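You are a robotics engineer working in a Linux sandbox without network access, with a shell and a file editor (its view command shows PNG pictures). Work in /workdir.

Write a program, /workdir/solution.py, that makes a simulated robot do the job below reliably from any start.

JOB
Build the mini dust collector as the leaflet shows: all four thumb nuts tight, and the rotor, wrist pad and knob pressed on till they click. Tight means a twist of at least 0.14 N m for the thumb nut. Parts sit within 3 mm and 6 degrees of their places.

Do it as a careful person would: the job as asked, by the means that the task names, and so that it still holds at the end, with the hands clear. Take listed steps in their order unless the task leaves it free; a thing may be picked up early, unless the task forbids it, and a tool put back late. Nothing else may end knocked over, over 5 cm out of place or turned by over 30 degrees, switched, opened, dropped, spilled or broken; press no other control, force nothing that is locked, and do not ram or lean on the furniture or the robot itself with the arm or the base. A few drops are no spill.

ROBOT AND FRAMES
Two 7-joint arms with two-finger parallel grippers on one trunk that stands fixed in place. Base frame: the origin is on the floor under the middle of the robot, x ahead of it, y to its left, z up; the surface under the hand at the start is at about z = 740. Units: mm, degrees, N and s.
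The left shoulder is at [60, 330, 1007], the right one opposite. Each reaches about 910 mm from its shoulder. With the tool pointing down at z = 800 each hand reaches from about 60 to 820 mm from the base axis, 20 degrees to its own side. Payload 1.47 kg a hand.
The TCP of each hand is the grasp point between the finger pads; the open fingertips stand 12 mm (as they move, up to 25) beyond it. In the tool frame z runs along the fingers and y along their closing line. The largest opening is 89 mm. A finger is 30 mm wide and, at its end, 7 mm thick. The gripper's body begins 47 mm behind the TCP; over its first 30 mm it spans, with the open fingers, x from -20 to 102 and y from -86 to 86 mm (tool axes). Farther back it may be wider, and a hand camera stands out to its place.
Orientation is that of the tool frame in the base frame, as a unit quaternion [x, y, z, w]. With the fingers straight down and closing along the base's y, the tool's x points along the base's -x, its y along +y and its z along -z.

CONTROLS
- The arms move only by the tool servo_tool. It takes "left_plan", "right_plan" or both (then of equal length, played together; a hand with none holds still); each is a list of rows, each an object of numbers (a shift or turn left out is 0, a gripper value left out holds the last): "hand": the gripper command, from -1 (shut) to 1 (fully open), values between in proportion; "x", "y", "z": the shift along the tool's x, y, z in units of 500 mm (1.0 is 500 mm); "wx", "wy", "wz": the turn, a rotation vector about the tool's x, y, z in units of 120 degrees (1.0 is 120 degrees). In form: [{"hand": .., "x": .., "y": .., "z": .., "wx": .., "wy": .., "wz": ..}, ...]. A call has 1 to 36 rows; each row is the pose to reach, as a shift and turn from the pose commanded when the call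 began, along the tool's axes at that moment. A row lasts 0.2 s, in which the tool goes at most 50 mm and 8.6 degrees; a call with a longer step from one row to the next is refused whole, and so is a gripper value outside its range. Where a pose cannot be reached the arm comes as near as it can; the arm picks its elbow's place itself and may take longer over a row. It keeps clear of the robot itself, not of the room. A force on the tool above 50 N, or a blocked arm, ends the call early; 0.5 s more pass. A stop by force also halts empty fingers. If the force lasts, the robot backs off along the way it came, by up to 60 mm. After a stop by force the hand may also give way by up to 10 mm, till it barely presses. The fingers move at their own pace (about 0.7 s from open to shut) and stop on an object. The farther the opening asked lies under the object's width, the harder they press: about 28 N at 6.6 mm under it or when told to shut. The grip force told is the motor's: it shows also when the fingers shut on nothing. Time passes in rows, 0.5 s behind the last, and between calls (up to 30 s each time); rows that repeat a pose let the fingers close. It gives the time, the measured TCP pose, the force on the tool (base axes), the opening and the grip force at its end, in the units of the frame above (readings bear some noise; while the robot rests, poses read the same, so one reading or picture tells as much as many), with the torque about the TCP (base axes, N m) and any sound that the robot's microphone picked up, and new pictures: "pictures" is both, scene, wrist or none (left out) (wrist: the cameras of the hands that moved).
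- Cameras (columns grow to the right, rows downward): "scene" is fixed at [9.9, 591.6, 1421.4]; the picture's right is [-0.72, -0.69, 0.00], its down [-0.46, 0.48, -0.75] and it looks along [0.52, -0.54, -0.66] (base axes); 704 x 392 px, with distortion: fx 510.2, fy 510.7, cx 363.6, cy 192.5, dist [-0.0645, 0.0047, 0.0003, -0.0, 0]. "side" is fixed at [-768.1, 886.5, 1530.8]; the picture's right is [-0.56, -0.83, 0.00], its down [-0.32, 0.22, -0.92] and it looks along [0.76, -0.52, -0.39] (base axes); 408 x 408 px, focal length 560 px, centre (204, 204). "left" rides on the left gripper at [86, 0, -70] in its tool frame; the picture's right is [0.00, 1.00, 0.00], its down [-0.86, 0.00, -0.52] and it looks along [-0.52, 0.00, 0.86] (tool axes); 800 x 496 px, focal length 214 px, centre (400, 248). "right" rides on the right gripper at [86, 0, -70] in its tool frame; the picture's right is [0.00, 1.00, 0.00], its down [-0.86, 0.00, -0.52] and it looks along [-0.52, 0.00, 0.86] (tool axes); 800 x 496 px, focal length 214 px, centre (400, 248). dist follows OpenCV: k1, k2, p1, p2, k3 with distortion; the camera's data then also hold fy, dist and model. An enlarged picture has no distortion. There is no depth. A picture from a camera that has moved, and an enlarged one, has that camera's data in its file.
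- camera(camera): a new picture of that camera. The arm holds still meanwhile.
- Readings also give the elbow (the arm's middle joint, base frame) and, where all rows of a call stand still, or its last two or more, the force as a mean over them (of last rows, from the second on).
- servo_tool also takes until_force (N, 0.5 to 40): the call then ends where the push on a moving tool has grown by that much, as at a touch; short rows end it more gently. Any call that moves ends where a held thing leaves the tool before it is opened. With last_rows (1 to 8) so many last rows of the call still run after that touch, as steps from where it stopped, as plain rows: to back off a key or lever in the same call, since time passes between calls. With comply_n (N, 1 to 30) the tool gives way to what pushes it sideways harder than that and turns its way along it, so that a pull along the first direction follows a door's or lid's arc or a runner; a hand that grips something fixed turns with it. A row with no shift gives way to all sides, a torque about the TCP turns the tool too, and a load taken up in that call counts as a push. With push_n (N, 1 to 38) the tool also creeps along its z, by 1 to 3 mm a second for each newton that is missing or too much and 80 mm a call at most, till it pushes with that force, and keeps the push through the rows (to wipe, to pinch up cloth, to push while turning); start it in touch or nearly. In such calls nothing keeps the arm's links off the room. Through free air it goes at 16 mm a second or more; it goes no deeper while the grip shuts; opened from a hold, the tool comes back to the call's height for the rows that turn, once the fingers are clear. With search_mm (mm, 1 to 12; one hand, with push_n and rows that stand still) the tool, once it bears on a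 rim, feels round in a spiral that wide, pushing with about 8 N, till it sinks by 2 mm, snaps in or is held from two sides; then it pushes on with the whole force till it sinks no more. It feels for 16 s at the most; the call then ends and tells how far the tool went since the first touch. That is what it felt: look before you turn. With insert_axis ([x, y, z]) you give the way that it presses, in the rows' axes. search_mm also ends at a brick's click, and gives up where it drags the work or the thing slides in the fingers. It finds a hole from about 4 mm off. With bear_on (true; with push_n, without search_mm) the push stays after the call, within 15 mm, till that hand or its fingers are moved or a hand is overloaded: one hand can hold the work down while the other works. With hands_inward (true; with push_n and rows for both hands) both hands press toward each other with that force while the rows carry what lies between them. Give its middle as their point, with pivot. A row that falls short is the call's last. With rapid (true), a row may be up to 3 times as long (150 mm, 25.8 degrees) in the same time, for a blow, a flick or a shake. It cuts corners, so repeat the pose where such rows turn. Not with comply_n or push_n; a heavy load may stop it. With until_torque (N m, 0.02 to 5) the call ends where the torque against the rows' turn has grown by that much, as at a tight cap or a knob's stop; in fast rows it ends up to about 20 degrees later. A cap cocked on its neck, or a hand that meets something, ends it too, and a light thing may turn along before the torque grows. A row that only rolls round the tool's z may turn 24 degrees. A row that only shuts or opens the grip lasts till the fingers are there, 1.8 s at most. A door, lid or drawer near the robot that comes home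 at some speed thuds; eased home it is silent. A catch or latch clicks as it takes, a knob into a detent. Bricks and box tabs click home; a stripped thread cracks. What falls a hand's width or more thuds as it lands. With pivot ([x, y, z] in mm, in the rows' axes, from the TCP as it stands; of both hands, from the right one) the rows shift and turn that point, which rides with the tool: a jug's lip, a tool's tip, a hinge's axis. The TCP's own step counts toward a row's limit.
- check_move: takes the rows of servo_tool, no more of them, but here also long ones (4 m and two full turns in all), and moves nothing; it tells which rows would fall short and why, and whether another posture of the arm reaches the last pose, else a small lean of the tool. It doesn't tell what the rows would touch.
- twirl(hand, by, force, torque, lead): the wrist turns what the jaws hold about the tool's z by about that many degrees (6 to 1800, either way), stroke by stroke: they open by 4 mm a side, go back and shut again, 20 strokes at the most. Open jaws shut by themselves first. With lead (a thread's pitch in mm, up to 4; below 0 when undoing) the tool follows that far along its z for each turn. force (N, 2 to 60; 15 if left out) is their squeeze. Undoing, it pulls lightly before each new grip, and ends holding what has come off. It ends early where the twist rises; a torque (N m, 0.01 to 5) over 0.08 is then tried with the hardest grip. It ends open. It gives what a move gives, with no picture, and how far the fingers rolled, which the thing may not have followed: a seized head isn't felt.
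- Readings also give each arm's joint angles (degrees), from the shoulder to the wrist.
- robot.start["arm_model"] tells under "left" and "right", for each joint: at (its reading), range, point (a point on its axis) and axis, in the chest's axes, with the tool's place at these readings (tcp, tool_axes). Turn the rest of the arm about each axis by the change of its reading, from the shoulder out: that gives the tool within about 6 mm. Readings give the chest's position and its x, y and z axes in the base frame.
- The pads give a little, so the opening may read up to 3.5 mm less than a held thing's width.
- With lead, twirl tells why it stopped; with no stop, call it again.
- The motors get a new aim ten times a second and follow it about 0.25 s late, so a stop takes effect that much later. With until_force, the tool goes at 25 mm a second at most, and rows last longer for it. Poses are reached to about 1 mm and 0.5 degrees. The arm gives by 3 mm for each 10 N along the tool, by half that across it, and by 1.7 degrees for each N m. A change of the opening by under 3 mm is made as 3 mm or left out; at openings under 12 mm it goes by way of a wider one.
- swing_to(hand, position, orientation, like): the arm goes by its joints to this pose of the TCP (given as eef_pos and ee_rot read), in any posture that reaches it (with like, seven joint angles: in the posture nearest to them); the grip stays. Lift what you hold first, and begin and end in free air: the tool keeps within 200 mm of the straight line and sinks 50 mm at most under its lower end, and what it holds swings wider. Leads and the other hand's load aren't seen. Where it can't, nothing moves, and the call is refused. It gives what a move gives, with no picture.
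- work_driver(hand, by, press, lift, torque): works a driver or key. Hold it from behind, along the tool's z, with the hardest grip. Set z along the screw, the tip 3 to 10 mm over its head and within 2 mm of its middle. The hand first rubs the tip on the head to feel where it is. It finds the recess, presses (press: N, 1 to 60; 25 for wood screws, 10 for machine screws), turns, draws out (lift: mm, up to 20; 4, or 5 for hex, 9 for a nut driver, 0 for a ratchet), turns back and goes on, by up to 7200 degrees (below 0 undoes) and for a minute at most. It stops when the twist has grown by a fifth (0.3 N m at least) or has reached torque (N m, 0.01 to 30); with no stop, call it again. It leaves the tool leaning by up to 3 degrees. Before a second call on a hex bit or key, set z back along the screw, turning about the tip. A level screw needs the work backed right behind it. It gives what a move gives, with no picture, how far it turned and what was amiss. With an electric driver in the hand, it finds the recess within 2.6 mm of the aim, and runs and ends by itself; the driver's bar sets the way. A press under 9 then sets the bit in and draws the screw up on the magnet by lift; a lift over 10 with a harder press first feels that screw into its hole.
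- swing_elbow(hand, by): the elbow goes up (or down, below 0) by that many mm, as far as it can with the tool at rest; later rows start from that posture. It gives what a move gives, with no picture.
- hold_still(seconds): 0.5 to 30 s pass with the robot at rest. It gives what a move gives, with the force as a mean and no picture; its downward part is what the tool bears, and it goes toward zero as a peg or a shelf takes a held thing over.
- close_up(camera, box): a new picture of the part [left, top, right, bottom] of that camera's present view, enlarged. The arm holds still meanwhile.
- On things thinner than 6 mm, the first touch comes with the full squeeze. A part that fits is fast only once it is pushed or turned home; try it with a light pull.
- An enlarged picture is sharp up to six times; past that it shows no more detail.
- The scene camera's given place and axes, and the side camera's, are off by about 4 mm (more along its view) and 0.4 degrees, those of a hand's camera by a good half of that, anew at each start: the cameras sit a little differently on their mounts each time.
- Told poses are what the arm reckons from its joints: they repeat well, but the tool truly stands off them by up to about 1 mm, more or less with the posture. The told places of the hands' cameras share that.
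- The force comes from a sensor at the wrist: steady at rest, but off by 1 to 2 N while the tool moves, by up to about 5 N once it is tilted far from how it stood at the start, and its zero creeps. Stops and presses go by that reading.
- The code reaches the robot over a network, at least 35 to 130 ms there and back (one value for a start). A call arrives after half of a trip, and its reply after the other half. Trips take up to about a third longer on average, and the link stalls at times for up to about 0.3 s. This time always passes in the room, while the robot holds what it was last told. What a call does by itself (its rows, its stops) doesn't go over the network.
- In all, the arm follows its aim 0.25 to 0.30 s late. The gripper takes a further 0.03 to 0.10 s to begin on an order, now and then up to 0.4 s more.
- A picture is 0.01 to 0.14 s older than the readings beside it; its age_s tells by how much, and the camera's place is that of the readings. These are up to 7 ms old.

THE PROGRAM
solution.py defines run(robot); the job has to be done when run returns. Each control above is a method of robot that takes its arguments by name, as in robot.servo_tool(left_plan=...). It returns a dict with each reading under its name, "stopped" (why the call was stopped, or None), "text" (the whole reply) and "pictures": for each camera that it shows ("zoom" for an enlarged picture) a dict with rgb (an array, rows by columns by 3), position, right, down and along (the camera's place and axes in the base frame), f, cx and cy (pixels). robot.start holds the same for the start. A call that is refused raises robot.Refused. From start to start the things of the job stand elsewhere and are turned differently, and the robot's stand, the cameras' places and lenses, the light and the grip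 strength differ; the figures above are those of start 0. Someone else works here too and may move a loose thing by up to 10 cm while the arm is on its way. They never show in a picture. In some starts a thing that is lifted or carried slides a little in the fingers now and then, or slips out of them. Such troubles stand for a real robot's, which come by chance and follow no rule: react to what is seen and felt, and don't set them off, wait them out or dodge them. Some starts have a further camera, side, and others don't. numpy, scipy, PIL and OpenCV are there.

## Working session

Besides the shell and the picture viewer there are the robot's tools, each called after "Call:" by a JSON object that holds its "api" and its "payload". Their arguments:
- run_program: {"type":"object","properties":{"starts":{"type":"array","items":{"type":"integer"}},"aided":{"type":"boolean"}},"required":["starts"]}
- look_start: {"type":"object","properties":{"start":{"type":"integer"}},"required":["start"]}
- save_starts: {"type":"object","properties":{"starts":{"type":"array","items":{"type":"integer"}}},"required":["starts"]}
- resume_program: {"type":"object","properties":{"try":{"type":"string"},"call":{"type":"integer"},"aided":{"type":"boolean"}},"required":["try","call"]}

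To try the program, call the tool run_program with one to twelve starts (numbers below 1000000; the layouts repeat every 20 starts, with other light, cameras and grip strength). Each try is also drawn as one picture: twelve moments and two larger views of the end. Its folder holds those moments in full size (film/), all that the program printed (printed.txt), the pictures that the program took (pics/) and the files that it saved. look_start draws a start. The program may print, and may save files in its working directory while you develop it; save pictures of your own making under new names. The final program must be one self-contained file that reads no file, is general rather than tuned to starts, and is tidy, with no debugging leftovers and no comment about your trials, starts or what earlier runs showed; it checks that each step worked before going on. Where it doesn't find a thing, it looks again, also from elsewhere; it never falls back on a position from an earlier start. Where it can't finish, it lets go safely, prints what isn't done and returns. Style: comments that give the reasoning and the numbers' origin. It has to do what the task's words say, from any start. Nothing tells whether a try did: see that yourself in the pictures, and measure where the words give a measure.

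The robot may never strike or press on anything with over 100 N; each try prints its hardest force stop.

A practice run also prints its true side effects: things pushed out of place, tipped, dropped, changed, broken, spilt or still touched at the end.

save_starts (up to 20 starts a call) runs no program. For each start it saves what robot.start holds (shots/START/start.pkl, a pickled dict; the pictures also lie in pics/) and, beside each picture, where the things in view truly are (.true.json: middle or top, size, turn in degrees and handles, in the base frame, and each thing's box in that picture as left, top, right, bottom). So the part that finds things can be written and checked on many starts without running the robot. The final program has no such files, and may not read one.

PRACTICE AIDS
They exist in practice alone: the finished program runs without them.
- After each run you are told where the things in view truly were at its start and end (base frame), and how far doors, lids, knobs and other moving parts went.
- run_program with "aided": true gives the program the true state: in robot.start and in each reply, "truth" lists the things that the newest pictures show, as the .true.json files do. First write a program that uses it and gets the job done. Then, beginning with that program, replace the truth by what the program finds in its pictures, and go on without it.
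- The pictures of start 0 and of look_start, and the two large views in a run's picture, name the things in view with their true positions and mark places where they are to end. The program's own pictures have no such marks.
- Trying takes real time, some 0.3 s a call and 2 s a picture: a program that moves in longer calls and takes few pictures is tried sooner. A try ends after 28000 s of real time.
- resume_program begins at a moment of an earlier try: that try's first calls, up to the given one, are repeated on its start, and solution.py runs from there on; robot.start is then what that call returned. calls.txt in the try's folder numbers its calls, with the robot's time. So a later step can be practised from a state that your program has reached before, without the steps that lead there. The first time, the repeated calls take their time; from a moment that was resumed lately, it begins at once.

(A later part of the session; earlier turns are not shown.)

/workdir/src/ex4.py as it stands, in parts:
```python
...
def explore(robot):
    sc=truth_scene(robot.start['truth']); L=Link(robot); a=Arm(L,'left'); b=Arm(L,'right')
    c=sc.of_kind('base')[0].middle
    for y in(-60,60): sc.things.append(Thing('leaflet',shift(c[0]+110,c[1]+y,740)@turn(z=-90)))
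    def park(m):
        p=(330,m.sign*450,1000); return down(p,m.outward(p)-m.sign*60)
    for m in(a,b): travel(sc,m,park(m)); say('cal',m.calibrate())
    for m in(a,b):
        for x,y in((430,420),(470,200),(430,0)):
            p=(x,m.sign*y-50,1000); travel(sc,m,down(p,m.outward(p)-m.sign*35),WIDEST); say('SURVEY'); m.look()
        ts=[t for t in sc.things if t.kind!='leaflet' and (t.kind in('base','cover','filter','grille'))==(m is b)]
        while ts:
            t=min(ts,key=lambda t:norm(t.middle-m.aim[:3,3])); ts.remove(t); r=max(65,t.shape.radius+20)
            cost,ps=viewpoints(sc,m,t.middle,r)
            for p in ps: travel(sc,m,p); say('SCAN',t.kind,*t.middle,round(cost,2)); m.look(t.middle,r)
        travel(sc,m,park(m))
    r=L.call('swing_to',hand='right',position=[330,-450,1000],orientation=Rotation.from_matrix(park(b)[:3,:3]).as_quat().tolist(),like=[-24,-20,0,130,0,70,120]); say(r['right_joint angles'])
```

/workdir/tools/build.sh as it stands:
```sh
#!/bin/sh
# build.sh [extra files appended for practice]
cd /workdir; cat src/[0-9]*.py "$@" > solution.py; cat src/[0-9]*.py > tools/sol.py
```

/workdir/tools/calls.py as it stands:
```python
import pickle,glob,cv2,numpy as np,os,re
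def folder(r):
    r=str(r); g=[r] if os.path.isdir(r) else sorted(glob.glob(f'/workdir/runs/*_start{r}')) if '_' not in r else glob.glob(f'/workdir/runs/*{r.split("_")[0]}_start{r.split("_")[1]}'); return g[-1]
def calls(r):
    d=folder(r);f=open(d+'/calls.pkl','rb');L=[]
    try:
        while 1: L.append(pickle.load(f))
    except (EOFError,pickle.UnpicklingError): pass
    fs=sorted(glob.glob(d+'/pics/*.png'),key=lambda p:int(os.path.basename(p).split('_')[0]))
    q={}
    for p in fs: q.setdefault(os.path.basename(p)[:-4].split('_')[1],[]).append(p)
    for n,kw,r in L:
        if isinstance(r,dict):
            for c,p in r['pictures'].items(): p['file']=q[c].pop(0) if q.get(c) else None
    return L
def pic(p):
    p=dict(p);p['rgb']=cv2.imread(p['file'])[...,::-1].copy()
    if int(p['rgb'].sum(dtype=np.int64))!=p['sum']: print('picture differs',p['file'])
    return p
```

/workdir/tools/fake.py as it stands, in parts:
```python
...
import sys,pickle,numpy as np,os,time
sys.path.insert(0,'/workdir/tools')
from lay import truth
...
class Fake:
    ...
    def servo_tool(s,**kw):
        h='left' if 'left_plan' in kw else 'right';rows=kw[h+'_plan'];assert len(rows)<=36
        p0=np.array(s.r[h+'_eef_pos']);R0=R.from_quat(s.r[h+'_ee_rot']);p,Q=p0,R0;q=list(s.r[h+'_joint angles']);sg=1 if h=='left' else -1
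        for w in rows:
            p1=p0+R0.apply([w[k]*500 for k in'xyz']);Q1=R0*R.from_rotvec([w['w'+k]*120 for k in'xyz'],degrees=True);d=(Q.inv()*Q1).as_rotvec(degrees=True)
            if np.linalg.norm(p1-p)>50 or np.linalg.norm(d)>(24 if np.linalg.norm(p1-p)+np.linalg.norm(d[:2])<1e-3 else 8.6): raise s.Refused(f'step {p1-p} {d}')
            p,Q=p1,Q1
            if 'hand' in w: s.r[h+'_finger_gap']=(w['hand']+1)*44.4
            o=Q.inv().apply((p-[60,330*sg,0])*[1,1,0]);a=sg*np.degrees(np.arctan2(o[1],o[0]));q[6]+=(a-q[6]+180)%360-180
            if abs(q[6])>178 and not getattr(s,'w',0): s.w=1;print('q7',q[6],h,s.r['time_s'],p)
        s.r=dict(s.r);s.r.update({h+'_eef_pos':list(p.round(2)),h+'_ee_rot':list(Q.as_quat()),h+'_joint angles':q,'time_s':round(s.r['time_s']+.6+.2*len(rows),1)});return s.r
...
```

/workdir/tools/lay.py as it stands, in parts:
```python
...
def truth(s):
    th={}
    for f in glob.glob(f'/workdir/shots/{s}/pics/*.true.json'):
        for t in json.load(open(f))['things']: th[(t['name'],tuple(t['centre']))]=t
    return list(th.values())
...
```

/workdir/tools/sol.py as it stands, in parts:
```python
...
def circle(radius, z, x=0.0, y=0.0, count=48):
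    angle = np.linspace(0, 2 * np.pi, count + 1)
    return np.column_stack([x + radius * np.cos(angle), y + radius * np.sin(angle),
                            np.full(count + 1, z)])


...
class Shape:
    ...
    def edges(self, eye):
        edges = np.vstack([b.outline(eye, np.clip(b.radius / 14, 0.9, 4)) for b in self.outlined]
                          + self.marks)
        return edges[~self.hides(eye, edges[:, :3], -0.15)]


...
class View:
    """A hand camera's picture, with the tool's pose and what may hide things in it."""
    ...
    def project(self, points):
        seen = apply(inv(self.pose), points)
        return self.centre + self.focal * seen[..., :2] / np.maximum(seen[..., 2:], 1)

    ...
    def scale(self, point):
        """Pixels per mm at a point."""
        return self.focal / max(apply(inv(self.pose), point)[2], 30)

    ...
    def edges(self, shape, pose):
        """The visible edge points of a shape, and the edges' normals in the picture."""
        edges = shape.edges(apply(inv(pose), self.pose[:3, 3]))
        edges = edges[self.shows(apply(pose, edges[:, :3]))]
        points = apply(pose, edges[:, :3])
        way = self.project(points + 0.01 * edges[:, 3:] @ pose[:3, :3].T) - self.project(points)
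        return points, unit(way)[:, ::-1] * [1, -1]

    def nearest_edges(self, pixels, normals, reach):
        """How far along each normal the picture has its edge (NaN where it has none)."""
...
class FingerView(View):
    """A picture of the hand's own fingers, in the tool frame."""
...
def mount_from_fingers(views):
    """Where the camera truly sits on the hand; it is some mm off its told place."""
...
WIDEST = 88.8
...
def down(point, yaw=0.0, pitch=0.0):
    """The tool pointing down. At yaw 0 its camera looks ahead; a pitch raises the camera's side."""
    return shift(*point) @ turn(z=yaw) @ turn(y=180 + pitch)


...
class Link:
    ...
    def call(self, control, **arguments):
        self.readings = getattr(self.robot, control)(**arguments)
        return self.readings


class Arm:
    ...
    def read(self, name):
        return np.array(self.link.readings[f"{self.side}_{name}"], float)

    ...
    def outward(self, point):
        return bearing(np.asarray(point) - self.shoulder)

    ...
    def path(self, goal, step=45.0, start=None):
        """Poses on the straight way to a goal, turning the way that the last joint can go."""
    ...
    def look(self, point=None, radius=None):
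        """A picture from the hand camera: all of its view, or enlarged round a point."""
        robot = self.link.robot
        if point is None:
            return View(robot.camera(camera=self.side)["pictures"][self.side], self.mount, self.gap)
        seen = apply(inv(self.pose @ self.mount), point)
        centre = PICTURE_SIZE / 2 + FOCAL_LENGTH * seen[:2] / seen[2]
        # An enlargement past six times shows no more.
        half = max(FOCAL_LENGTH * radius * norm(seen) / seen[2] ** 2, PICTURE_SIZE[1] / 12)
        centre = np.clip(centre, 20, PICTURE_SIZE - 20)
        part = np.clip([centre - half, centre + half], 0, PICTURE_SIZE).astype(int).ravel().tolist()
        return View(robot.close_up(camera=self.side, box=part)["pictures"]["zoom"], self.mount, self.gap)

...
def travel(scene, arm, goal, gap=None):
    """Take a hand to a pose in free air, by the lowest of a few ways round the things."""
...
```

View /workdir/pics/a.png

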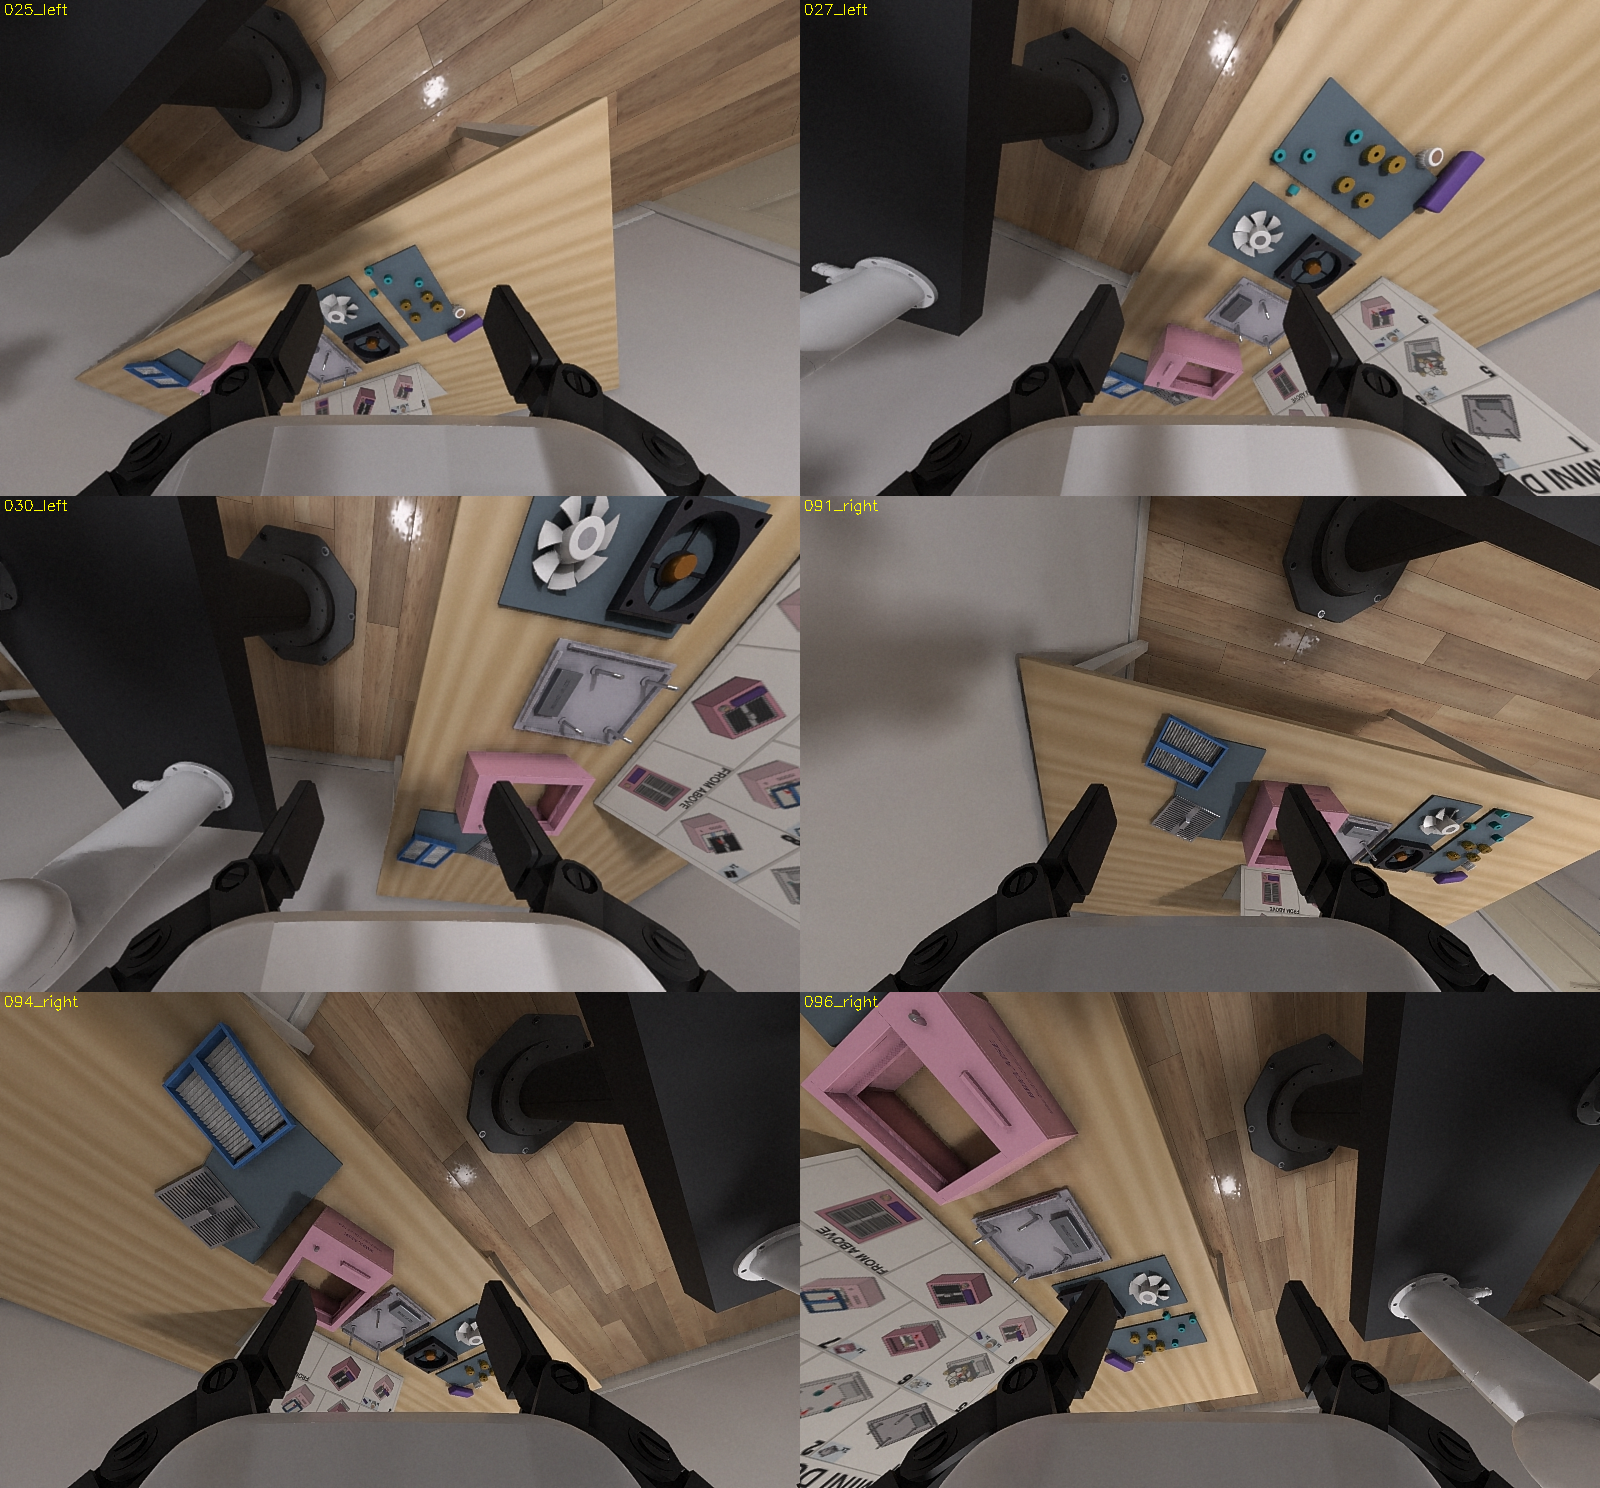

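```bash
cd /workdir && python3 - <<'E'
p='src/ex4.py';s=open(p).read()
s=s.replace("((430,420),(470,200),(430,0))","((540,450),(540,250),(520,50))").replace("p=(x,m.sign*y-50,1000); travel(sc,m,down(p,m.outward(p)-m.sign*35),WIDEST)","p=(x,m.sign*y-60,1030); travel(sc,m,down(p,-m.sign*90),WIDEST)")
s=s[:s.index("    r=L.call('swing_to'")]
open(p,'w').write(s)
E
sh tools/build.sh src/dev_log.py src/ex4.py && python3 tools/fake.py 0 1 2 7 2>&1 | tail -30 | tr '\n' ';'; grep -h -E " g0 " runs/00[78]_*/log.txt | awk '{print FILENAME, $3,$(NF-1),$NF}' | head -0; for f in runs/00[78]_*; do echo $f $(grep -E " g0 " $f/log.txt | grep -v STOP| awk '{print $3 $NF}' | sort | uniq -c | sort -rn | head -5 | tr '\n' ' '); done; grep -h twirl runs/00[78]_*/log.txt | cut -c1-420
```

```text
0 106.2 2.6;1 103.4 2.6;2 115.8 2.6;7 107.8 2.6;runs/007_start21 2 l-120.0] 1 l-80.0] 1 l-60.0] 1 l-40.0] 1 l-220.0]
runs/007_start41 1 l-80.0] 1 l-40.0] 1 l-220.0] 1 l-120.0]
runs/007_start61 2 l-80.0] 2 l-110.0] 1 l-350.0] 1 l-220.0] 1 l-180.0]
runs/008_start35 5 l27.9 5 l27.8 4 l28.1 4 l28.0 4 l27.7
runs/008_start55 5 l27.6 5 l22.7 4 l28.1 4 l27.7 3 l28.2
#206 299.7s l twirl by=360 lead=1.5 torque=0.2 p [580.5, -29.2, 818.3] y91.8 t0.5 q-60 F [0.3, -0.6, -0.5] T [0.08, 0.03, 0.01] gap 32.3 0.1 fingers rolled: 360.0 strokes: 3
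#208 327.1s l twirl by=360 lead=1.5 torque=0.2 p [580.6, -29.0, 817.2] y91.6 t0.7 q-52 F [0.1, -0.2, -0.3] T [0.02, 0.01, 0.02] gap 32.3 0.0 fingers rolled: 360.0 strokes: 4
#210 355.2s l twirl by=360 lead=1.5 torque=0.2 p [580.9, -29.0, 815.6] y91.6 t0.7 q-49 F [0.1, -0.4, -0.1] T [0.06, 0.0, 0.01] gap 32.3 0.0 fingers rolled: 360.0 strokes: 4
#145 249.9s l twirl by=1800 lead=1 torque=0.2 p [527.1, -90.3, 817.2] y-37.3 t0.4 q-157 F [-0.1, 0.0, 0.4] T [0.0, -0.02, 0.0] gap 32.5 0.1 fingers rolled: 1030.0 strokes: 7
#147 318.7s l twirl by=1800 lead=1 torque=0.2 p [527.3, -90.1, 814.0] y-37.9 t0.7 q-157 F [0.2, -0.3, 0.0] T [0.06, 0.03, 0.0] gap 32.5 0.0 fingers rolled: 1080.0 strokes: 7
#148 253.6s l twirl by=1800 lead=1 torque=0.2 p [527.2, -89.6, 817.7] y-47.2 t1.0 q-164 F [0.2, 0.0, -0.3] T [-0.02, 0.04, -0.01] gap 32.3 0.0 fingers rolled: 1040.0 strokes: 7
#150 321.6s l twirl by=1800 lead=1 torque=0.2 p [527.5, -88.7, 814.3] y-48.3 t1.0 q-167 F [0.8, 0.1, 0.0] T [-0.02, 0.13, -0.02] gap 32.3 0.1 fingers rolled: 1080.0 strokes: 7
```

Call:
{"api": "run_program", "payload": {"starts": [121,122,124,126,127,128,129,131,132,133,134,139], "aided": true}}

```text
start 121: the program ran to its end; ended at 111 s after 94 calls; force stops 0; side effects: none; picture: runs/011_start121/film.png
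truly, at the start (base frame, mm): collector base middle [515.0, 11.0, 767.0], turned -88.0 degrees; rubber damper middle [338.0, 384.0, 752.0], turned 28.0 degrees; rubber damper middle [370.0, 346.0, 752.0], turned -107.0 degrees; rubber damper middle [388.0, 397.0, 749.0], turned -104.0 degrees; rubber damper middle [406.0, 293.0, 752.0], turned 11.0 degrees; fan frame middle [531.0, 187.0, 756.0], turned 89.0 degrees; collector cover middle [447.0, -192.0, 780.0], turned -90.0 degrees; pleated filter middle [317.0, -407.0, 752.0], turned -180.0 degrees; grille middle [497.0, -392.0, 754.0], turned -119.0 degrees; thumb nut middle [446.0, 359.0, 754.0], turned -90.0 degrees; thumb nut middle [446.0, 311.0, 754.0], turned -90.0 degrees; thumb nut middle [490.0, 359.0, 754.0], turned -90.0 degrees; thumb nut middle [490.0, 311.0, 754.0], turned -90.0 degrees; fan rotor middle [392.0, 196.0, 760.0], turned -90.0 degrees; wrist pad middle [564.0, 335.0, 754.0], turned -90.0 degrees; speed knob middle [527.0, 335.0, 754.0], turned -90.0 degrees
truly, at the end (base frame, mm): collector base middle [515.0, 11.0, 767.0], turned -88.0 degrees; rubber damper middle [338.0, 384.0, 752.0], turned 28.0 degrees; rubber damper middle [370.0, 346.0, 752.0], turned -107.0 degrees; rubber damper middle [388.0, 397.0, 749.0], turned -104.0 degrees; rubber damper middle [406.0, 293.0, 752.0], turned 11.0 degrees; fan frame middle [531.0, 187.0, 756.0], turned 89.0 degrees; collector cover middle [447.0, -192.0, 780.0], turned -90.0 degrees; pleated filter middle [317.0, -407.0, 752.0], turned -180.0 degrees; grille middle [497.0, -392.0, 754.0], turned -119.0 degrees; thumb nut middle [446.0, 359.0, 754.0], turned -90.0 degrees; thumb nut middle [446.0, 311.0, 754.0], turned -90.0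 degrees; thumb nut middle [490.0, 359.0, 754.0], turned -90.0 degrees; thumb nut middle [490.0, 311.0, 754.0], turned -90.0 degrees; fan rotor middle [392.0, 196.0, 760.0], turned -90.0 degrees; wrist pad middle [564.0, 335.0, 754.0], turned -90.0 degrees; speed knob middle [527.0, 335.0, 754.0], turned -90.0 degrees

start 122: the program ran to its end; ended at 122 s after 97 calls; force stops 0; side effects: none; picture: runs/011_start122/film.png
truly, at the start (base frame, mm): collector base middle [642.0, -137.0, 767.0], turned -92.0 degrees; rubber damper middle [502.0, 189.0, 752.0], turned -180.0 degrees; rubber damper middle [550.0, 246.0, 749.0], turned -75.0 degrees; rubber damper middle [552.0, 209.0, 752.0], turned -90.0 degrees; rubber damper middle [552.0, 161.0, 752.0], turned -90.0 degrees; fan frame middle [670.0, 39.0, 756.0], turned -86.0 degrees; collector cover middle [560.0, -316.0, 780.0], turned -98.0 degrees; pleated filter middle [491.0, -569.0, 752.0], turned 57.0 degrees; grille middle [690.0, -567.0, 753.0], turned -134.0 degrees; thumb nut middle [596.0, 209.0, 754.0], turned -90.0 degrees; thumb nut middle [596.0, 161.0, 754.0], turned -90.0 degrees; thumb nut middle [640.0, 209.0, 754.0], turned -90.0 degrees; thumb nut middle [640.0, 161.0, 754.0], turned -90.0 degrees; fan rotor middle [541.0, 31.0, 760.0], turned -86.0 degrees; wrist pad middle [714.0, 185.0, 754.0], turned -90.0 degrees; speed knob middle [677.0, 185.0, 754.0], turned -90.0 degrees
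truly, at the end (base frame, mm): collector base middle [642.0, -137.0, 767.0], turned -92.0 degrees; rubber damper middle [502.0, 189.0, 752.0], turned -180.0 degrees; rubber damper middle [550.0, 246.0, 749.0], turned -75.0 degrees; rubber damper middle [552.0, 209.0, 752.0], turned -90.0 degrees; rubber damper middle [552.0, 161.0, 752.0], turned -90.0 degrees; fan frame middle [670.0, 39.0, 756.0], turned -86.0 degrees; collector cover middle [560.0, -316.0, 780.0], turned -98.0 degrees; pleated filter middle [491.0, -569.0, 752.0], turned 57.0 degrees; grille middle [690.0, -567.0, 753.0], turned -134.0 degrees; thumb nut middle [596.0, 209.0, 754.0], turned -90.0 degrees; thumb nut middle [596.0, 161.0, 754.0], turned -90.0 degrees; thumb nut middle [640.0, 209.0, 754.0], turned -90.0 degrees; thumb nut middle [640.0, 161.0, 754.0], turned -90.0 degrees; fan rotor middle [541.0, 31.0, 760.0], turned -86.0 degrees; wrist pad middle [714.0, 185.0, 754.0], turned -90.0 degrees; speed knob middle [677.0, 185.0, 754.0], turned -90.0 degrees

start 124: the program ran to its end; ended at 124 s after 97 calls; force stops 0; side effects: none; picture: runs/011_start124/film.png
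truly, at the start (base frame, mm): collector base middle [545.0, -100.0, 767.0], turned -93.0 degrees; rubber damper middle [495.0, 302.0, 749.0], turned -153.0 degrees; rubber damper middle [416.0, 257.0, 752.0], turned -72.0 degrees; rubber damper middle [453.0, 279.0, 752.0], turned -72.0 degrees; rubber damper middle [410.0, 207.0, 752.0], turned -103.0 degrees; fan frame middle [581.0, 76.0, 756.0], turned -92.0 degrees; collector cover middle [481.0, -284.0, 780.0], turned -90.0 degrees; pleated filter middle [411.0, -482.0, 752.0], turned 174.0 degrees; grille middle [635.0, -515.0, 754.0], turned 154.0 degrees; thumb nut middle [497.0, 263.0, 754.0], turned -86.0 degrees; thumb nut middle [500.0, 215.0, 754.0], turned -86.0 degrees; thumb nut middle [541.0, 265.0, 754.0], turned -86.0 degrees; thumb nut middle [542.0, 187.0, 754.0], turned -91.0 degrees; fan rotor middle [452.0, 80.0, 760.0], turned -92.0 degrees; wrist pad middle [617.0, 246.0, 754.0], turned -86.0 degrees; speed knob middle [580.0, 244.0, 754.0], turned -86.0 degrees
truly, at the end (base frame, mm): collector base middle [545.0, -100.0, 767.0], turned -93.0 degrees; rubber damper middle [495.0, 302.0, 749.0], turned -153.0 degrees; rubber damper middle [416.0, 257.0, 752.0], turned -72.0 degrees; rubber damper middle [453.0, 279.0, 752.0], turned -72.0 degrees; rubber damper middle [410.0, 207.0, 752.0], turned -103.0 degrees; fan frame middle [581.0, 76.0, 756.0], turned -92.0 degrees; collector cover middle [481.0, -284.0, 780.0], turned -90.0 degrees; pleated filter middle [411.0, -482.0, 752.0], turned 174.0 degrees; grille middle [635.0, -515.0, 754.0], turned 154.0 degrees; thumb nut middle [497.0, 263.0, 754.0], turned -86.0 degrees; thumb nut middle [500.0, 215.0, 754.0], turned -86.0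 degrees; thumb nut middle [541.0, 265.0, 754.0], turned -86.0 degrees; thumb nut middle [542.0, 187.0, 754.0], turned -91.0 degrees; fan rotor middle [452.0, 80.0, 760.0], turned -92.0 degrees; wrist pad middle [617.0, 246.0, 754.0], turned -86.0 degrees; speed knob middle [580.0, 244.0, 754.0], turned -86.0 degrees

start 126: the program ran to its end; ended at 122 s after 98 calls; force stops 0; side effects: none; picture: runs/011_start126/film.png
truly, at the start (base frame, mm): collector base middle [643.0, -139.0, 767.0], turned -94.0 degrees; rubber damper middle [554.0, 234.0, 752.0], turned 89.0 degrees; rubber damper middle [567.0, 124.0, 749.0], turned 86.0 degrees; rubber damper middle [475.0, 248.0, 746.0], turned 149.0 degrees; rubber damper middle [476.0, 146.0, 746.0], turned -152.0 degrees; fan frame middle [677.0, 31.0, 756.0], turned 19.0 degrees; collector cover middle [624.0, -322.0, 780.0], turned -83.0 degrees; pleated filter middle [501.0, -565.0, 752.0], turned -71.0 degrees; grille middle [713.0, -495.0, 754.0], turned 17.0 degrees; thumb nut middle [596.0, 209.0, 754.0], turned -90.0 degrees; thumb nut middle [596.0, 161.0, 754.0], turned -90.0 degrees; thumb nut middle [640.0, 209.0, 754.0], turned -90.0 degrees; thumb nut middle [640.0, 161.0, 754.0], turned -90.0 degrees; fan rotor middle [556.0, 37.0, 760.0], turned -91.0 degrees; wrist pad middle [714.0, 185.0, 754.0], turned -90.0 degrees; speed knob middle [677.0, 185.0, 754.0], turned -90.0 degrees
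truly, at the end (base frame, mm): collector base middle [643.0, -139.0, 767.0], turned -94.0 degrees; rubber damper middle [554.0, 234.0, 752.0], turned 89.0 degrees; rubber damper middle [567.0, 124.0, 749.0], turned 86.0 degrees; rubber damper middle [475.0, 248.0, 746.0], turned 149.0 degrees; rubber damper middle [476.0, 146.0, 746.0], turned -152.0 degrees; fan frame middle [677.0, 31.0, 756.0], turned 19.0 degrees; collector cover middle [624.0, -322.0, 780.0], turned -83.0 degrees; pleated filter middle [501.0, -565.0, 752.0], turned -71.0 degrees; grille middle [713.0, -495.0, 754.0], turned 17.0 degrees; thumb nut middle [596.0, 209.0, 754.0], turned -90.0 degrees; thumb nut middle [596.0, 161.0, 754.0], turned -90.0 degrees; thumb nut middle [640.0, 209.0, 754.0], turned -90.0 degrees; thumb nut middle [640.0, 161.0, 754.0], turned -90.0 degrees; fan rotor middle [556.0, 37.0, 760.0], turned -91.0 degrees; wrist pad middle [714.0, 185.0, 754.0], turned -90.0 degrees; speed knob middle [677.0, 185.0, 754.0], turned -90.0 degrees

start 127: the program ran to its end; ended at 119 s after 96 calls; force stops 0; side effects: none; picture: runs/011_start127/film.png
truly, at the start (base frame, mm): collector base middle [551.0, -109.0, 767.0], turned -89.0 degrees; rubber damper middle [438.0, 171.0, 749.0], turned -83.0 degrees; rubber damper middle [450.0, 284.0, 752.0], turned 126.0 degrees; rubber damper middle [435.0, 243.0, 752.0], turned -55.0 degrees; rubber damper middle [541.0, 172.0, 746.0], turned 50.0 degrees; fan frame middle [596.0, 43.0, 756.0], turned -82.0 degrees; collector cover middle [509.0, -276.0, 780.0], turned -83.0 degrees; pleated filter middle [435.0, -448.0, 752.0], turned -91.0 degrees; grille middle [614.0, -498.0, 754.0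], turned 125.0 degrees; thumb nut middle [496.0, 259.0, 754.0], turned -90.0 degrees; thumb nut middle [496.0, 211.0, 754.0], turned -90.0 degrees; thumb nut middle [540.0, 259.0, 754.0], turned -90.0 degrees; thumb nut middle [540.0, 211.0, 754.0], turned -90.0 degrees; fan rotor middle [434.0, 66.0, 760.0], turned -85.0 degrees; wrist pad middle [583.0, 271.0, 754.0], turned -91.0 degrees; speed knob middle [403.0, 298.0, 752.0], turned 109.0 degrees
truly, at the end (base frame, mm): collector base middle [551.0, -109.0, 767.0], turned -89.0 degrees; rubber damper middle [438.0, 171.0, 749.0], turned -83.0 degrees; rubber damper middle [450.0, 284.0, 752.0], turned 126.0 degrees; rubber damper middle [435.0, 243.0, 752.0], turned -55.0 degrees; rubber damper middle [541.0, 172.0, 746.0], turned 50.0 degrees; fan frame middle [596.0, 43.0, 756.0], turned -82.0 degrees; collector cover middle [509.0, -276.0, 780.0], turned -83.0 degrees; pleated filter middle [435.0, -448.0, 752.0], turned -91.0 degrees; grille middle [614.0, -498.0, 754.0], turned 125.0 degrees; thumb nut middle [496.0, 259.0, 754.0], turned -90.0 degrees; thumb nut middle [496.0, 211.0, 754.0], turned -90.0 degrees; thumb nut middle [540.0, 259.0, 754.0], turned -90.0 degrees; thumb nut middle [540.0, 211.0, 754.0], turned -90.0 degrees; fan rotor middle [434.0, 66.0, 760.0], turned -85.0 degrees; wrist pad middle [583.0, 271.0, 754.0], turned -91.0 degrees; speed knob middle [403.0, 298.0, 752.0], turned 109.0 degrees

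start 128: the program ran to its end; ended at 122 s after 97 calls; force stops 0; side effects: none; picture: runs/011_start128/film.png
truly, at the start (base frame, mm): collector base middle [633.0, -85.0, 767.0], turned -98.0 degrees; rubber damper middle [428.0, 299.0, 747.0], turned -142.0 degrees; rubber damper middle [425.0, 216.0, 747.0], turned -90.0 degrees; rubber damper middle [470.0, 228.0, 752.0], turned 149.0 degrees; rubber damper middle [481.0, 185.0, 752.0], turned -104.0 degrees; fan frame middle [642.0, 94.0, 756.0], turned 121.0 degrees; collector cover middle [577.0, -267.0, 780.0], turned -86.0 degrees; pleated filter middle [446.0, -512.0, 752.0], turned -9.0 degrees; grille middle [606.0, -514.0, 754.0], turned -56.0 degrees; thumb nut middle [546.0, 259.0, 754.0], turned -90.0 degrees; thumb nut middle [522.0, 172.0, 749.0], turned 0.0 degrees; thumb nut middle [590.0, 259.0, 754.0], turned -90.0 degrees; thumb nut middle [590.0, 211.0, 754.0], turned -90.0 degrees; fan rotor middle [493.0, 80.0, 760.0], turned -90.0 degrees; wrist pad middle [663.0, 296.0, 753.0], turned 179.0 degrees; speed knob middle [634.0, 191.0, 754.0], turned -22.0 degrees
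truly, at the end (base frame, mm): collector base middle [633.0, -85.0, 767.0], turned -98.0 degrees; rubber damper middle [428.0, 299.0, 747.0], turned -142.0 degrees; rubber damper middle [425.0, 216.0, 747.0], turned -90.0 degrees; rubber damper middle [470.0, 228.0, 752.0], turned 149.0 degrees; rubber damper middle [481.0, 185.0, 752.0], turned -104.0 degrees; fan frame middle [642.0, 94.0, 756.0], turned 121.0 degrees; collector cover middle [577.0, -267.0, 780.0], turned -86.0 degrees; pleated filter middle [446.0, -512.0, 752.0], turned -9.0 degrees; grille middle [606.0, -514.0, 754.0], turned -56.0 degrees; thumb nut middle [546.0, 259.0, 754.0], turned -90.0 degrees; thumb nut middle [522.0, 172.0, 749.0], turned 0.0 degrees; thumb nut middle [590.0, 259.0, 754.0], turned -90.0 degrees; thumb nut middle [590.0, 211.0, 754.0], turned -90.0 degrees; fan rotor middle [493.0, 80.0, 760.0], turned -90.0 degrees; wrist pad middle [663.0, 296.0, 753.0], turned 179.0 degrees; speed knob middle [634.0, 191.0, 754.0], turned -22.0 degrees

start 129: the program ran to its end; ended at 123 s after 97 calls; force stops 0; side effects: none; picture: runs/011_start129/film.png
truly, at the start (base frame, mm): collector base middle [626.0, -25.0, 767.0], turned -90.0 degrees; rubber damper middle [496.0, 255.0, 752.0], turned 104.0 degrees; rubber damper middle [633.0, 338.0, 752.0], turned 100.0 degrees; rubber damper middle [477.0, 291.0, 752.0], turned -146.0 degrees; rubber damper middle [479.0, 350.0, 749.0], turned 99.0 degrees; fan frame middle [642.0, 134.0, 756.0], turned -2.0 degrees; collector cover middle [541.0, -210.0, 780.0], turned -89.0 degrees; pleated filter middle [468.0, -451.0, 752.0], turned 3.0 degrees; grille middle [646.0, -409.0, 754.0],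 turned 20.0 degrees; thumb nut middle [552.0, 312.0, 754.0], turned -90.0 degrees; thumb nut middle [553.0, 264.0, 754.0], turned -90.0 degrees; thumb nut middle [596.0, 312.0, 754.0], turned -90.0 degrees; thumb nut middle [597.0, 264.0, 754.0], turned -90.0 degrees; fan rotor middle [501.0, 130.0, 760.0], turned -89.0 degrees; wrist pad middle [697.0, 335.0, 753.0], turned -76.0 degrees; speed knob middle [634.0, 288.0, 754.0], turned -90.0 degrees
truly, at the end (base frame, mm): collector base middle [626.0, -25.0, 767.0], turned -90.0 degrees; rubber damper middle [496.0, 255.0, 752.0], turned 104.0 degrees; rubber damper middle [633.0, 338.0, 752.0], turned 100.0 degrees; rubber damper middle [477.0, 291.0, 752.0], turned -146.0 degrees; rubber damper middle [479.0, 350.0, 749.0], turned 99.0 degrees; fan frame middle [642.0, 134.0, 756.0], turned -2.0 degrees; collector cover middle [541.0, -210.0, 780.0], turned -89.0 degrees; pleated filter middle [468.0, -451.0, 752.0], turned 3.0 degrees; grille middle [646.0, -409.0, 754.0], turned 20.0 degrees; thumb nut middle [552.0, 312.0, 754.0], turned -90.0 degrees; thumb nut middle [553.0, 264.0, 754.0], turned -90.0 degrees; thumb nut middle [596.0, 312.0, 754.0], turned -90.0 degrees; thumb nut middle [597.0, 264.0, 754.0], turned -90.0 degrees; fan rotor middle [501.0, 130.0, 760.0], turned -89.0 degrees; wrist pad middle [697.0, 335.0, 753.0], turned -76.0 degrees; speed knob middle [634.0, 288.0, 754.0], turned -90.0 degrees

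start 131: the program ran to its end; ended at 112 s after 94 calls; force stops 0; side effects: none; picture: runs/011_start131/film.png
truly, at the start (base frame, mm): collector base middle [530.0, -33.0, 767.0], turned -87.0 degrees; rubber damper middle [432.0, 345.0, 752.0], turned 15.0 degrees; rubber damper middle [385.0, 247.0, 752.0], turned 142.0 degrees; rubber damper middle [315.0, 317.0, 747.0], turned -83.0 degrees; rubber damper middle [378.0, 350.0, 749.0], turned 59.0 degrees; fan frame middle [521.0, 143.0, 756.0], turned -90.0 degrees; collector cover middle [442.0, -209.0, 780.0], turned -80.0 degrees; pleated filter middle [348.0, -461.0, 752.0], turned 135.0 degrees; grille middle [580.0, -463.0, 754.0], turned -139.0 degrees; thumb nut middle [441.0, 320.0, 754.0], turned -84.0 degrees; thumb nut middle [432.0, 254.0, 754.0], turned -8.0 degrees; thumb nut middle [485.0, 324.0, 754.0], turned -84.0 degrees; thumb nut middle [495.0, 260.0, 754.0], turned 78.0 degrees; fan rotor middle [392.0, 142.0, 760.0], turned -90.0 degrees; wrist pad middle [561.0, 309.0, 754.0], turned -84.0 degrees; speed knob middle [524.0, 305.0, 754.0], turned -84.0 degrees
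truly, at the end (base frame, mm): collector base middle [530.0, -33.0, 767.0], turned -87.0 degrees; rubber damper middle [432.0, 345.0, 752.0], turned 15.0 degrees; rubber damper middle [385.0, 247.0, 752.0], turned 142.0 degrees; rubber damper middle [315.0, 317.0, 747.0], turned -83.0 degrees; rubber damper middle [378.0, 350.0, 749.0], turned 59.0 degrees; fan frame middle [521.0, 143.0, 756.0], turned -90.0 degrees; collector cover middle [442.0, -209.0, 780.0], turned -80.0 degrees; pleated filter middle [348.0, -461.0, 752.0], turned 135.0 degrees; grille middle [580.0, -463.0, 754.0], turned -139.0 degrees; thumb nut middle [441.0, 320.0, 754.0], turned -84.0 degrees; thumb nut middle [432.0, 254.0, 754.0], turned -8.0 degrees; thumb nut middle [485.0, 324.0, 754.0], turned -84.0 degrees; thumb nut middle [495.0, 260.0, 754.0], turned 78.0 degrees; fan rotor middle [392.0, 142.0, 760.0], turned -90.0 degrees; wrist pad middle [561.0, 309.0, 754.0], turned -84.0 degrees; speed knob middle [524.0, 305.0, 754.0], turned -84.0 degrees

start 132: the program ran to its end; ended at 119 s after 97 calls; force stops 0; side effects: none; picture: runs/011_start132/film.png
truly, at the start (base frame, mm): collector base middle [619.0, -90.0, 767.0], turned -91.0 degrees; rubber damper middle [547.0, 310.0, 747.0], turned 176.0 degrees; rubber damper middle [480.0, 294.0, 752.0], turned 12.0 degrees; rubber damper middle [407.0, 207.0, 746.0], turned 149.0 degrees; rubber damper middle [446.0, 179.0, 747.0], turned -6.0 degrees; fan frame middle [610.0, 129.0, 756.0], turned 92.0 degrees; collector cover middle [583.0, -261.0, 780.0], turned -95.0 degrees; pleated filter middle [438.0, -441.0, 752.0], turned -81.0 degrees; grille middle [615.0, -454.0, 754.0],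 turned 57.0 degrees; thumb nut middle [547.0, 266.0, 754.0], turned -92.0 degrees; thumb nut middle [527.0, 194.0, 754.0], turned 117.0 degrees; thumb nut middle [591.0, 264.0, 754.0], turned -92.0 degrees; thumb nut middle [569.0, 229.0, 754.0], turned 78.0 degrees; fan rotor middle [493.0, 80.0, 760.0], turned -90.0 degrees; wrist pad middle [664.0, 237.0, 754.0], turned -92.0 degrees; speed knob middle [612.0, 210.0, 754.0], turned -1.0 degrees
truly, at the end (base frame, mm): collector base middle [619.0, -90.0, 767.0], turned -91.0 degrees; rubber damper middle [547.0, 310.0, 747.0], turned 176.0 degrees; rubber damper middle [480.0, 294.0, 752.0], turned 12.0 degrees; rubber damper middle [407.0, 207.0, 746.0], turned 149.0 degrees; rubber damper middle [446.0, 179.0, 747.0], turned -6.0 degrees; fan frame middle [610.0, 129.0, 756.0], turned 92.0 degrees; collector cover middle [583.0, -261.0, 780.0], turned -95.0 degrees; pleated filter middle [438.0, -441.0, 752.0], turned -81.0 degrees; grille middle [615.0, -454.0, 754.0], turned 57.0 degrees; thumb nut middle [547.0, 266.0, 754.0], turned -92.0 degrees; thumb nut middle [527.0, 194.0, 754.0], turned 117.0 degrees; thumb nut middle [591.0, 264.0, 754.0], turned -92.0 degrees; thumb nut middle [569.0, 229.0, 754.0], turned 78.0 degrees; fan rotor middle [493.0, 80.0, 760.0], turned -90.0 degrees; wrist pad middle [664.0, 237.0, 754.0], turned -92.0 degrees; speed knob middle [612.0, 210.0, 754.0], turned -1.0 degrees

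start 133: the program ran to its end; ended at 116 s after 95 calls; force stops 0; side effects: none; picture: runs/011_start133/film.png
truly, at the start (base frame, mm): collector base middle [665.0, 26.0, 767.0], turned -88.0 degrees; rubber damper middle [493.0, 284.0, 752.0], turned 101.0 degrees; rubber damper middle [492.0, 328.0, 752.0], turned -8.0 degrees; rubber damper middle [503.0, 387.0, 752.0], turned 43.0 degrees; rubber damper middle [714.0, 333.0, 752.0], turned 144.0 degrees; fan frame middle [683.0, 188.0, 756.0], turned -88.0 degrees; collector cover middle [635.0, -168.0, 780.0], turned -90.0 degrees; pleated filter middle [533.0, -402.0, 752.0], turned -169.0 degrees; grille middle [729.0, -415.0, 754.0], turned -170.0 degrees; thumb nut middle [596.0, 346.0, 754.0], turned 14.0 degrees; thumb nut middle [594.0, 300.0, 754.0], turned -178.0 degrees; thumb nut middle [640.0, 386.0, 754.0], turned -39.0 degrees; thumb nut middle [640.0, 311.0, 754.0], turned -90.0 degrees; fan rotor middle [554.0, 184.0, 760.0], turned -88.0 degrees; wrist pad middle [713.0, 394.0, 754.0], turned -27.0 degrees; speed knob middle [677.0, 335.0, 754.0], turned -90.0 degrees
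truly, at the end (base frame, mm): collector base middle [665.0, 26.0, 767.0], turned -88.0 degrees; rubber damper middle [493.0, 284.0, 752.0], turned 101.0 degrees; rubber damper middle [492.0, 328.0, 752.0], turned -8.0 degrees; rubber damper middle [503.0, 387.0, 752.0], turned 43.0 degrees; rubber damper middle [714.0, 333.0, 752.0], turned 144.0 degrees; fan frame middle [683.0, 188.0, 756.0], turned -88.0 degrees; collector cover middle [635.0, -168.0, 780.0], turned -90.0 degrees; pleated filter middle [533.0, -402.0, 752.0], turned -169.0 degrees; grille middle [729.0, -415.0, 754.0], turned -170.0 degrees; thumb nut middle [596.0, 346.0, 754.0], turned 14.0 degrees; thumb nut middle [594.0, 300.0, 754.0], turned -178.0 degrees; thumb nut middle [640.0, 386.0, 754.0], turned -39.0 degrees; thumb nut middle [640.0, 311.0, 754.0], turned -90.0 degrees; fan rotor middle [554.0, 184.0, 760.0], turned -88.0 degrees; wrist pad middle [713.0, 394.0, 754.0], turned -27.0 degrees; speed knob middle [677.0, 335.0, 754.0], turned -90.0 degrees

start 134: the program ran to its end; ended at 114 s after 96 calls; force stops 0; side effects: none; picture: runs/011_start134/film.png
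truly, at the start (base frame, mm): collector base middle [551.0, -53.0, 767.0], turned -86.0 degrees; rubber damper middle [435.0, 231.0, 752.0], turned -5.0 degrees; rubber damper middle [397.0, 254.0, 752.0], turned 118.0 degrees; rubber damper middle [406.0, 354.0, 747.0], turned 2.0 degrees; rubber damper middle [575.0, 321.0, 752.0], turned 144.0 degrees; fan frame middle [579.0, 117.0, 756.0], turned -86.0 degrees; collector cover middle [535.0, -218.0, 780.0], turned -90.0 degrees; pleated filter middle [441.0, -465.0, 752.0], turned -75.0 degrees; grille middle [625.0, -435.0, 754.0], turned 167.0 degrees; thumb nut middle [500.0, 356.0, 751.0], turned 5.0 degrees; thumb nut middle [480.0, 269.0, 754.0], turned 53.0 degrees; thumb nut middle [540.0, 309.0, 754.0], turned -90.0 degrees; thumb nut middle [540.0, 261.0, 754.0], turned -90.0 degrees; fan rotor middle [450.0, 108.0, 760.0], turned -86.0 degrees; wrist pad middle [614.0, 285.0, 754.0], turned -90.0 degrees; speed knob middle [577.0, 285.0, 754.0], turned -90.0 degrees
truly, at the end (base frame, mm): collector base middle [551.0, -53.0, 767.0], turned -86.0 degrees; rubber damper middle [435.0, 231.0, 752.0], turned -5.0 degrees; rubber damper middle [397.0, 254.0, 752.0], turned 118.0 degrees; rubber damper middle [406.0, 354.0, 747.0], turned 2.0 degrees; rubber damper middle [575.0, 321.0, 752.0], turned 144.0 degrees; fan frame middle [579.0, 117.0, 756.0], turned -86.0 degrees; collector cover middle [535.0, -218.0, 780.0], turned -90.0 degrees; pleated filter middle [441.0, -465.0, 752.0], turned -75.0 degrees; grille middle [625.0, -435.0, 754.0], turned 167.0 degrees; thumb nut middle [500.0, 356.0, 751.0], turned 5.0 degrees; thumb nut middle [480.0, 269.0, 754.0], turned 53.0 degrees; thumb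 nut middle [540.0, 309.0, 754.0], turned -90.0 degrees; thumb nut middle [540.0, 261.0, 754.0], turned -90.0 degrees; fan rotor middle [450.0, 108.0, 760.0], turned -86.0 degrees; wrist pad middle [614.0, 285.0, 754.0], turned -90.0 degrees; speed knob middle [577.0, 285.0, 754.0], turned -90.0 degrees

start 139: the program ran to its end; ended at 123 s after 97 calls; force stops 0; side effects: none; picture: runs/011_start139/film.png
truly, at the start (base frame, mm): collector base middle [507.0, -143.0, 767.0], turned -99.0 degrees; rubber damper middle [359.0, 256.0, 747.0], turned -178.0 degrees; rubber damper middle [320.0, 180.0, 747.0], turned -86.0 degrees; rubber damper middle [328.0, 147.0, 749.0], turned 16.0 degrees; rubber damper middle [475.0, 123.0, 749.0], turned -179.0 degrees; fan frame middle [522.0, 30.0, 756.0], turned -90.0 degrees; collector cover middle [439.0, -315.0, 780.0], turned -90.0 degrees; pleated filter middle [353.0, -483.0, 752.0], turned 12.0 degrees; grille middle [566.0, -528.0, 754.0], turned 110.0 degrees; thumb nut middle [446.0, 209.0, 754.0], turned -90.0 degrees; thumb nut middle [446.0, 161.0, 754.0], turned -90.0 degrees; thumb nut middle [490.0, 209.0, 754.0], turned -90.0 degrees; thumb nut middle [490.0, 161.0, 754.0], turned -90.0 degrees; fan rotor middle [393.0, 30.0, 760.0], turned -90.0 degrees; wrist pad middle [564.0, 185.0, 754.0], turned -90.0 degrees; speed knob middle [527.0, 185.0, 754.0], turned -90.0 degrees
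truly, at the end (base frame, mm): collector base middle [507.0, -143.0, 767.0], turned -99.0 degrees; rubber damper middle [359.0, 256.0, 747.0], turned -178.0 degrees; rubber damper middle [320.0, 180.0, 747.0], turned -86.0 degrees; rubber damper middle [328.0, 147.0, 749.0], turned 16.0 degrees; rubber damper middle [475.0, 123.0, 749.0], turned -179.0 degrees; fan frame middle [522.0, 30.0, 756.0], turned -90.0 degrees; collector cover middle [439.0, -315.0, 780.0], turned -90.0 degrees; pleated filter middle [353.0, -483.0, 752.0], turned 12.0 degrees; grille middle [566.0, -528.0, 754.0], turned 110.0 degrees; thumb nut middle [446.0, 209.0, 754.0], turned -90.0 degrees; thumb nut middle [446.0, 161.0, 754.0], turned -90.0 degrees; thumb nut middle [490.0, 209.0, 754.0], turned -90.0 degrees; thumb nut middle [490.0, 161.0, 754.0], turned -90.0 degrees; fan rotor middle [393.0, 30.0, 760.0], turned -90.0 degrees; wrist pad middle [564.0, 185.0, 754.0], turned -90.0 degrees; speed knob middle [527.0, 185.0, 754.0], turned -90.0 degrees
```

```bash
cd /workdir
cat > tools/data.py <<'E'
import sys,pickle,time,os,re,glob
sys.path.insert(0,'/workdir/tools')
from sol import *
from calls import calls,pic,folder
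from lay import truth
np.set_printoptions(precision=2,suppress=True,linewidth=200)
NAME={'base':'collector base','cover':'collector cover','frame':'fan frame','grille':'grille','filter':'pleated filter','rotor':'fan rotor','knob':'speed knob','nut':'thumb nut','damper':'rubber damper','pad':'wrist pad'}
KIND={v:k for k,v in NAME.items()}
STARTS=[121,122,123,124,126,127,128,129,131,132,133,134,137,139]
def mounts(s,L):
    f=folder(s)+'/mounts.pkl'; f='/workdir/pics/mounts_'+os.path.basename(folder(s))+'.pkl'
    if not os.path.exists(f):
        M={};V={'left':[],'right':[]};r0=L[0][2]
        for n,kw,r in L:
            if isinstance(r,dict) and 'left_finger_gap' in r: r0=r
            if n=='close_up' and kw['box']==[260,262,540,436]: V[kw['camera']].append(FingerView(pic(r['pictures']['zoom']),min(WIDEST,r0[kw['camera']+'_finger_gap'])))
        for h in V: M[h]=mount_from_fingers(V[h][-3:])[0]
        pickle.dump(M,open(f,'wb'))
    return pickle.load(open(f,'rb'))
def view(L,M,i):
    n,kw,r=L[i];h=kw['camera'];g=next(L[j][2][h+'_finger_gap'] for j in range(i,-1,-1) if isinstance(L[j][2],dict) and h+'_finger_gap' in L[j][2])
    return View(pic(list(r['pictures'].values())[0]),M[h],min(g,WIDEST))
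def load(s,scans=False):
    L=calls(s);M=mounts(s,L);S=[view(L,M,i) for i,c in enumerate(L) if c[0]=='camera'][:6]
    T=[dict(t,kind=KIND[t['name']]) for t in L[0][2].get('truth') or truth(int(str(s).split('_')[-1])%20) if t['name'] in KIND]
    if not scans: return S,T
    C={};ls=open(folder(s)+'/log.txt').read().split('\n')
    for a,b in zip(ls,ls[1:]):
        if a.startswith('SCAN'): w=a.split();C.setdefault(tuple(round(float(x)) for x in w[2:5]),[]).append(int(b.split()[0][1:]))
    for t in T: t['views']=(lambda I:lambda:[view(L,M,i) for i in I])(C[tuple(round(x) for x in t['centre'])])
    return S,T
def overlay(v,things,g=.8,k=1):
    im=(255*(v.rgb[...,::-1]/255.)**g).astype(np.uint8);im=cv2.resize(im,None,fx=k,fy=k,interpolation=cv2.INTER_CUBIC)
    for shape,pose in things:
      p,n=v.edges(shape,pose);uv=v.project(p)
      if len(p):
        for a,e in zip(uv,v.nearest_edges(uv,n,3)): cv2.circle(im,tuple(int(x) for x in np.round(((a+.5)*k-.5)*8)),7,(0,255,0) if abs(e)<1.5 else (0,0,255),-1,cv2.LINE_AA,3)
    return im
def crop(v,things,c,r,size=250):
    uv=v.project(np.array(c,float));h=r*v.scale(c);k=size/2/h;im=overlay(v,things,k=k)
    return cv2.getRectSubPix(im,(size,size),tuple(float(x) for x in (uv+.5)*k-.5))
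def tile(ims,cols,out='/workdir/pics/a.png'):
    ims=list(ims)
    while len(ims)%cols: ims.append(ims[0]*0)
    cv2.imwrite(out,np.vstack([np.hstack(ims[i:i+cols]) for i in range(0,len(ims),cols)]))
E
cat > /tmp/a.py <<'E'
import sys;sys.path.insert(0,'/workdir/tools')
from data import *
ims=[]
for s in STARTS:
    S,T=load(s)
    if s in(123,137):continue
    ims+=[cv2.resize(S[i].rgb[:420,200:760,::-1],None,fx=.6,fy=.6,interpolation=cv2.INTER_AREA) for i in(1,4)]
tile(ims,6)
E
python3 /tmp/a.py
```

```text
(no output)
```

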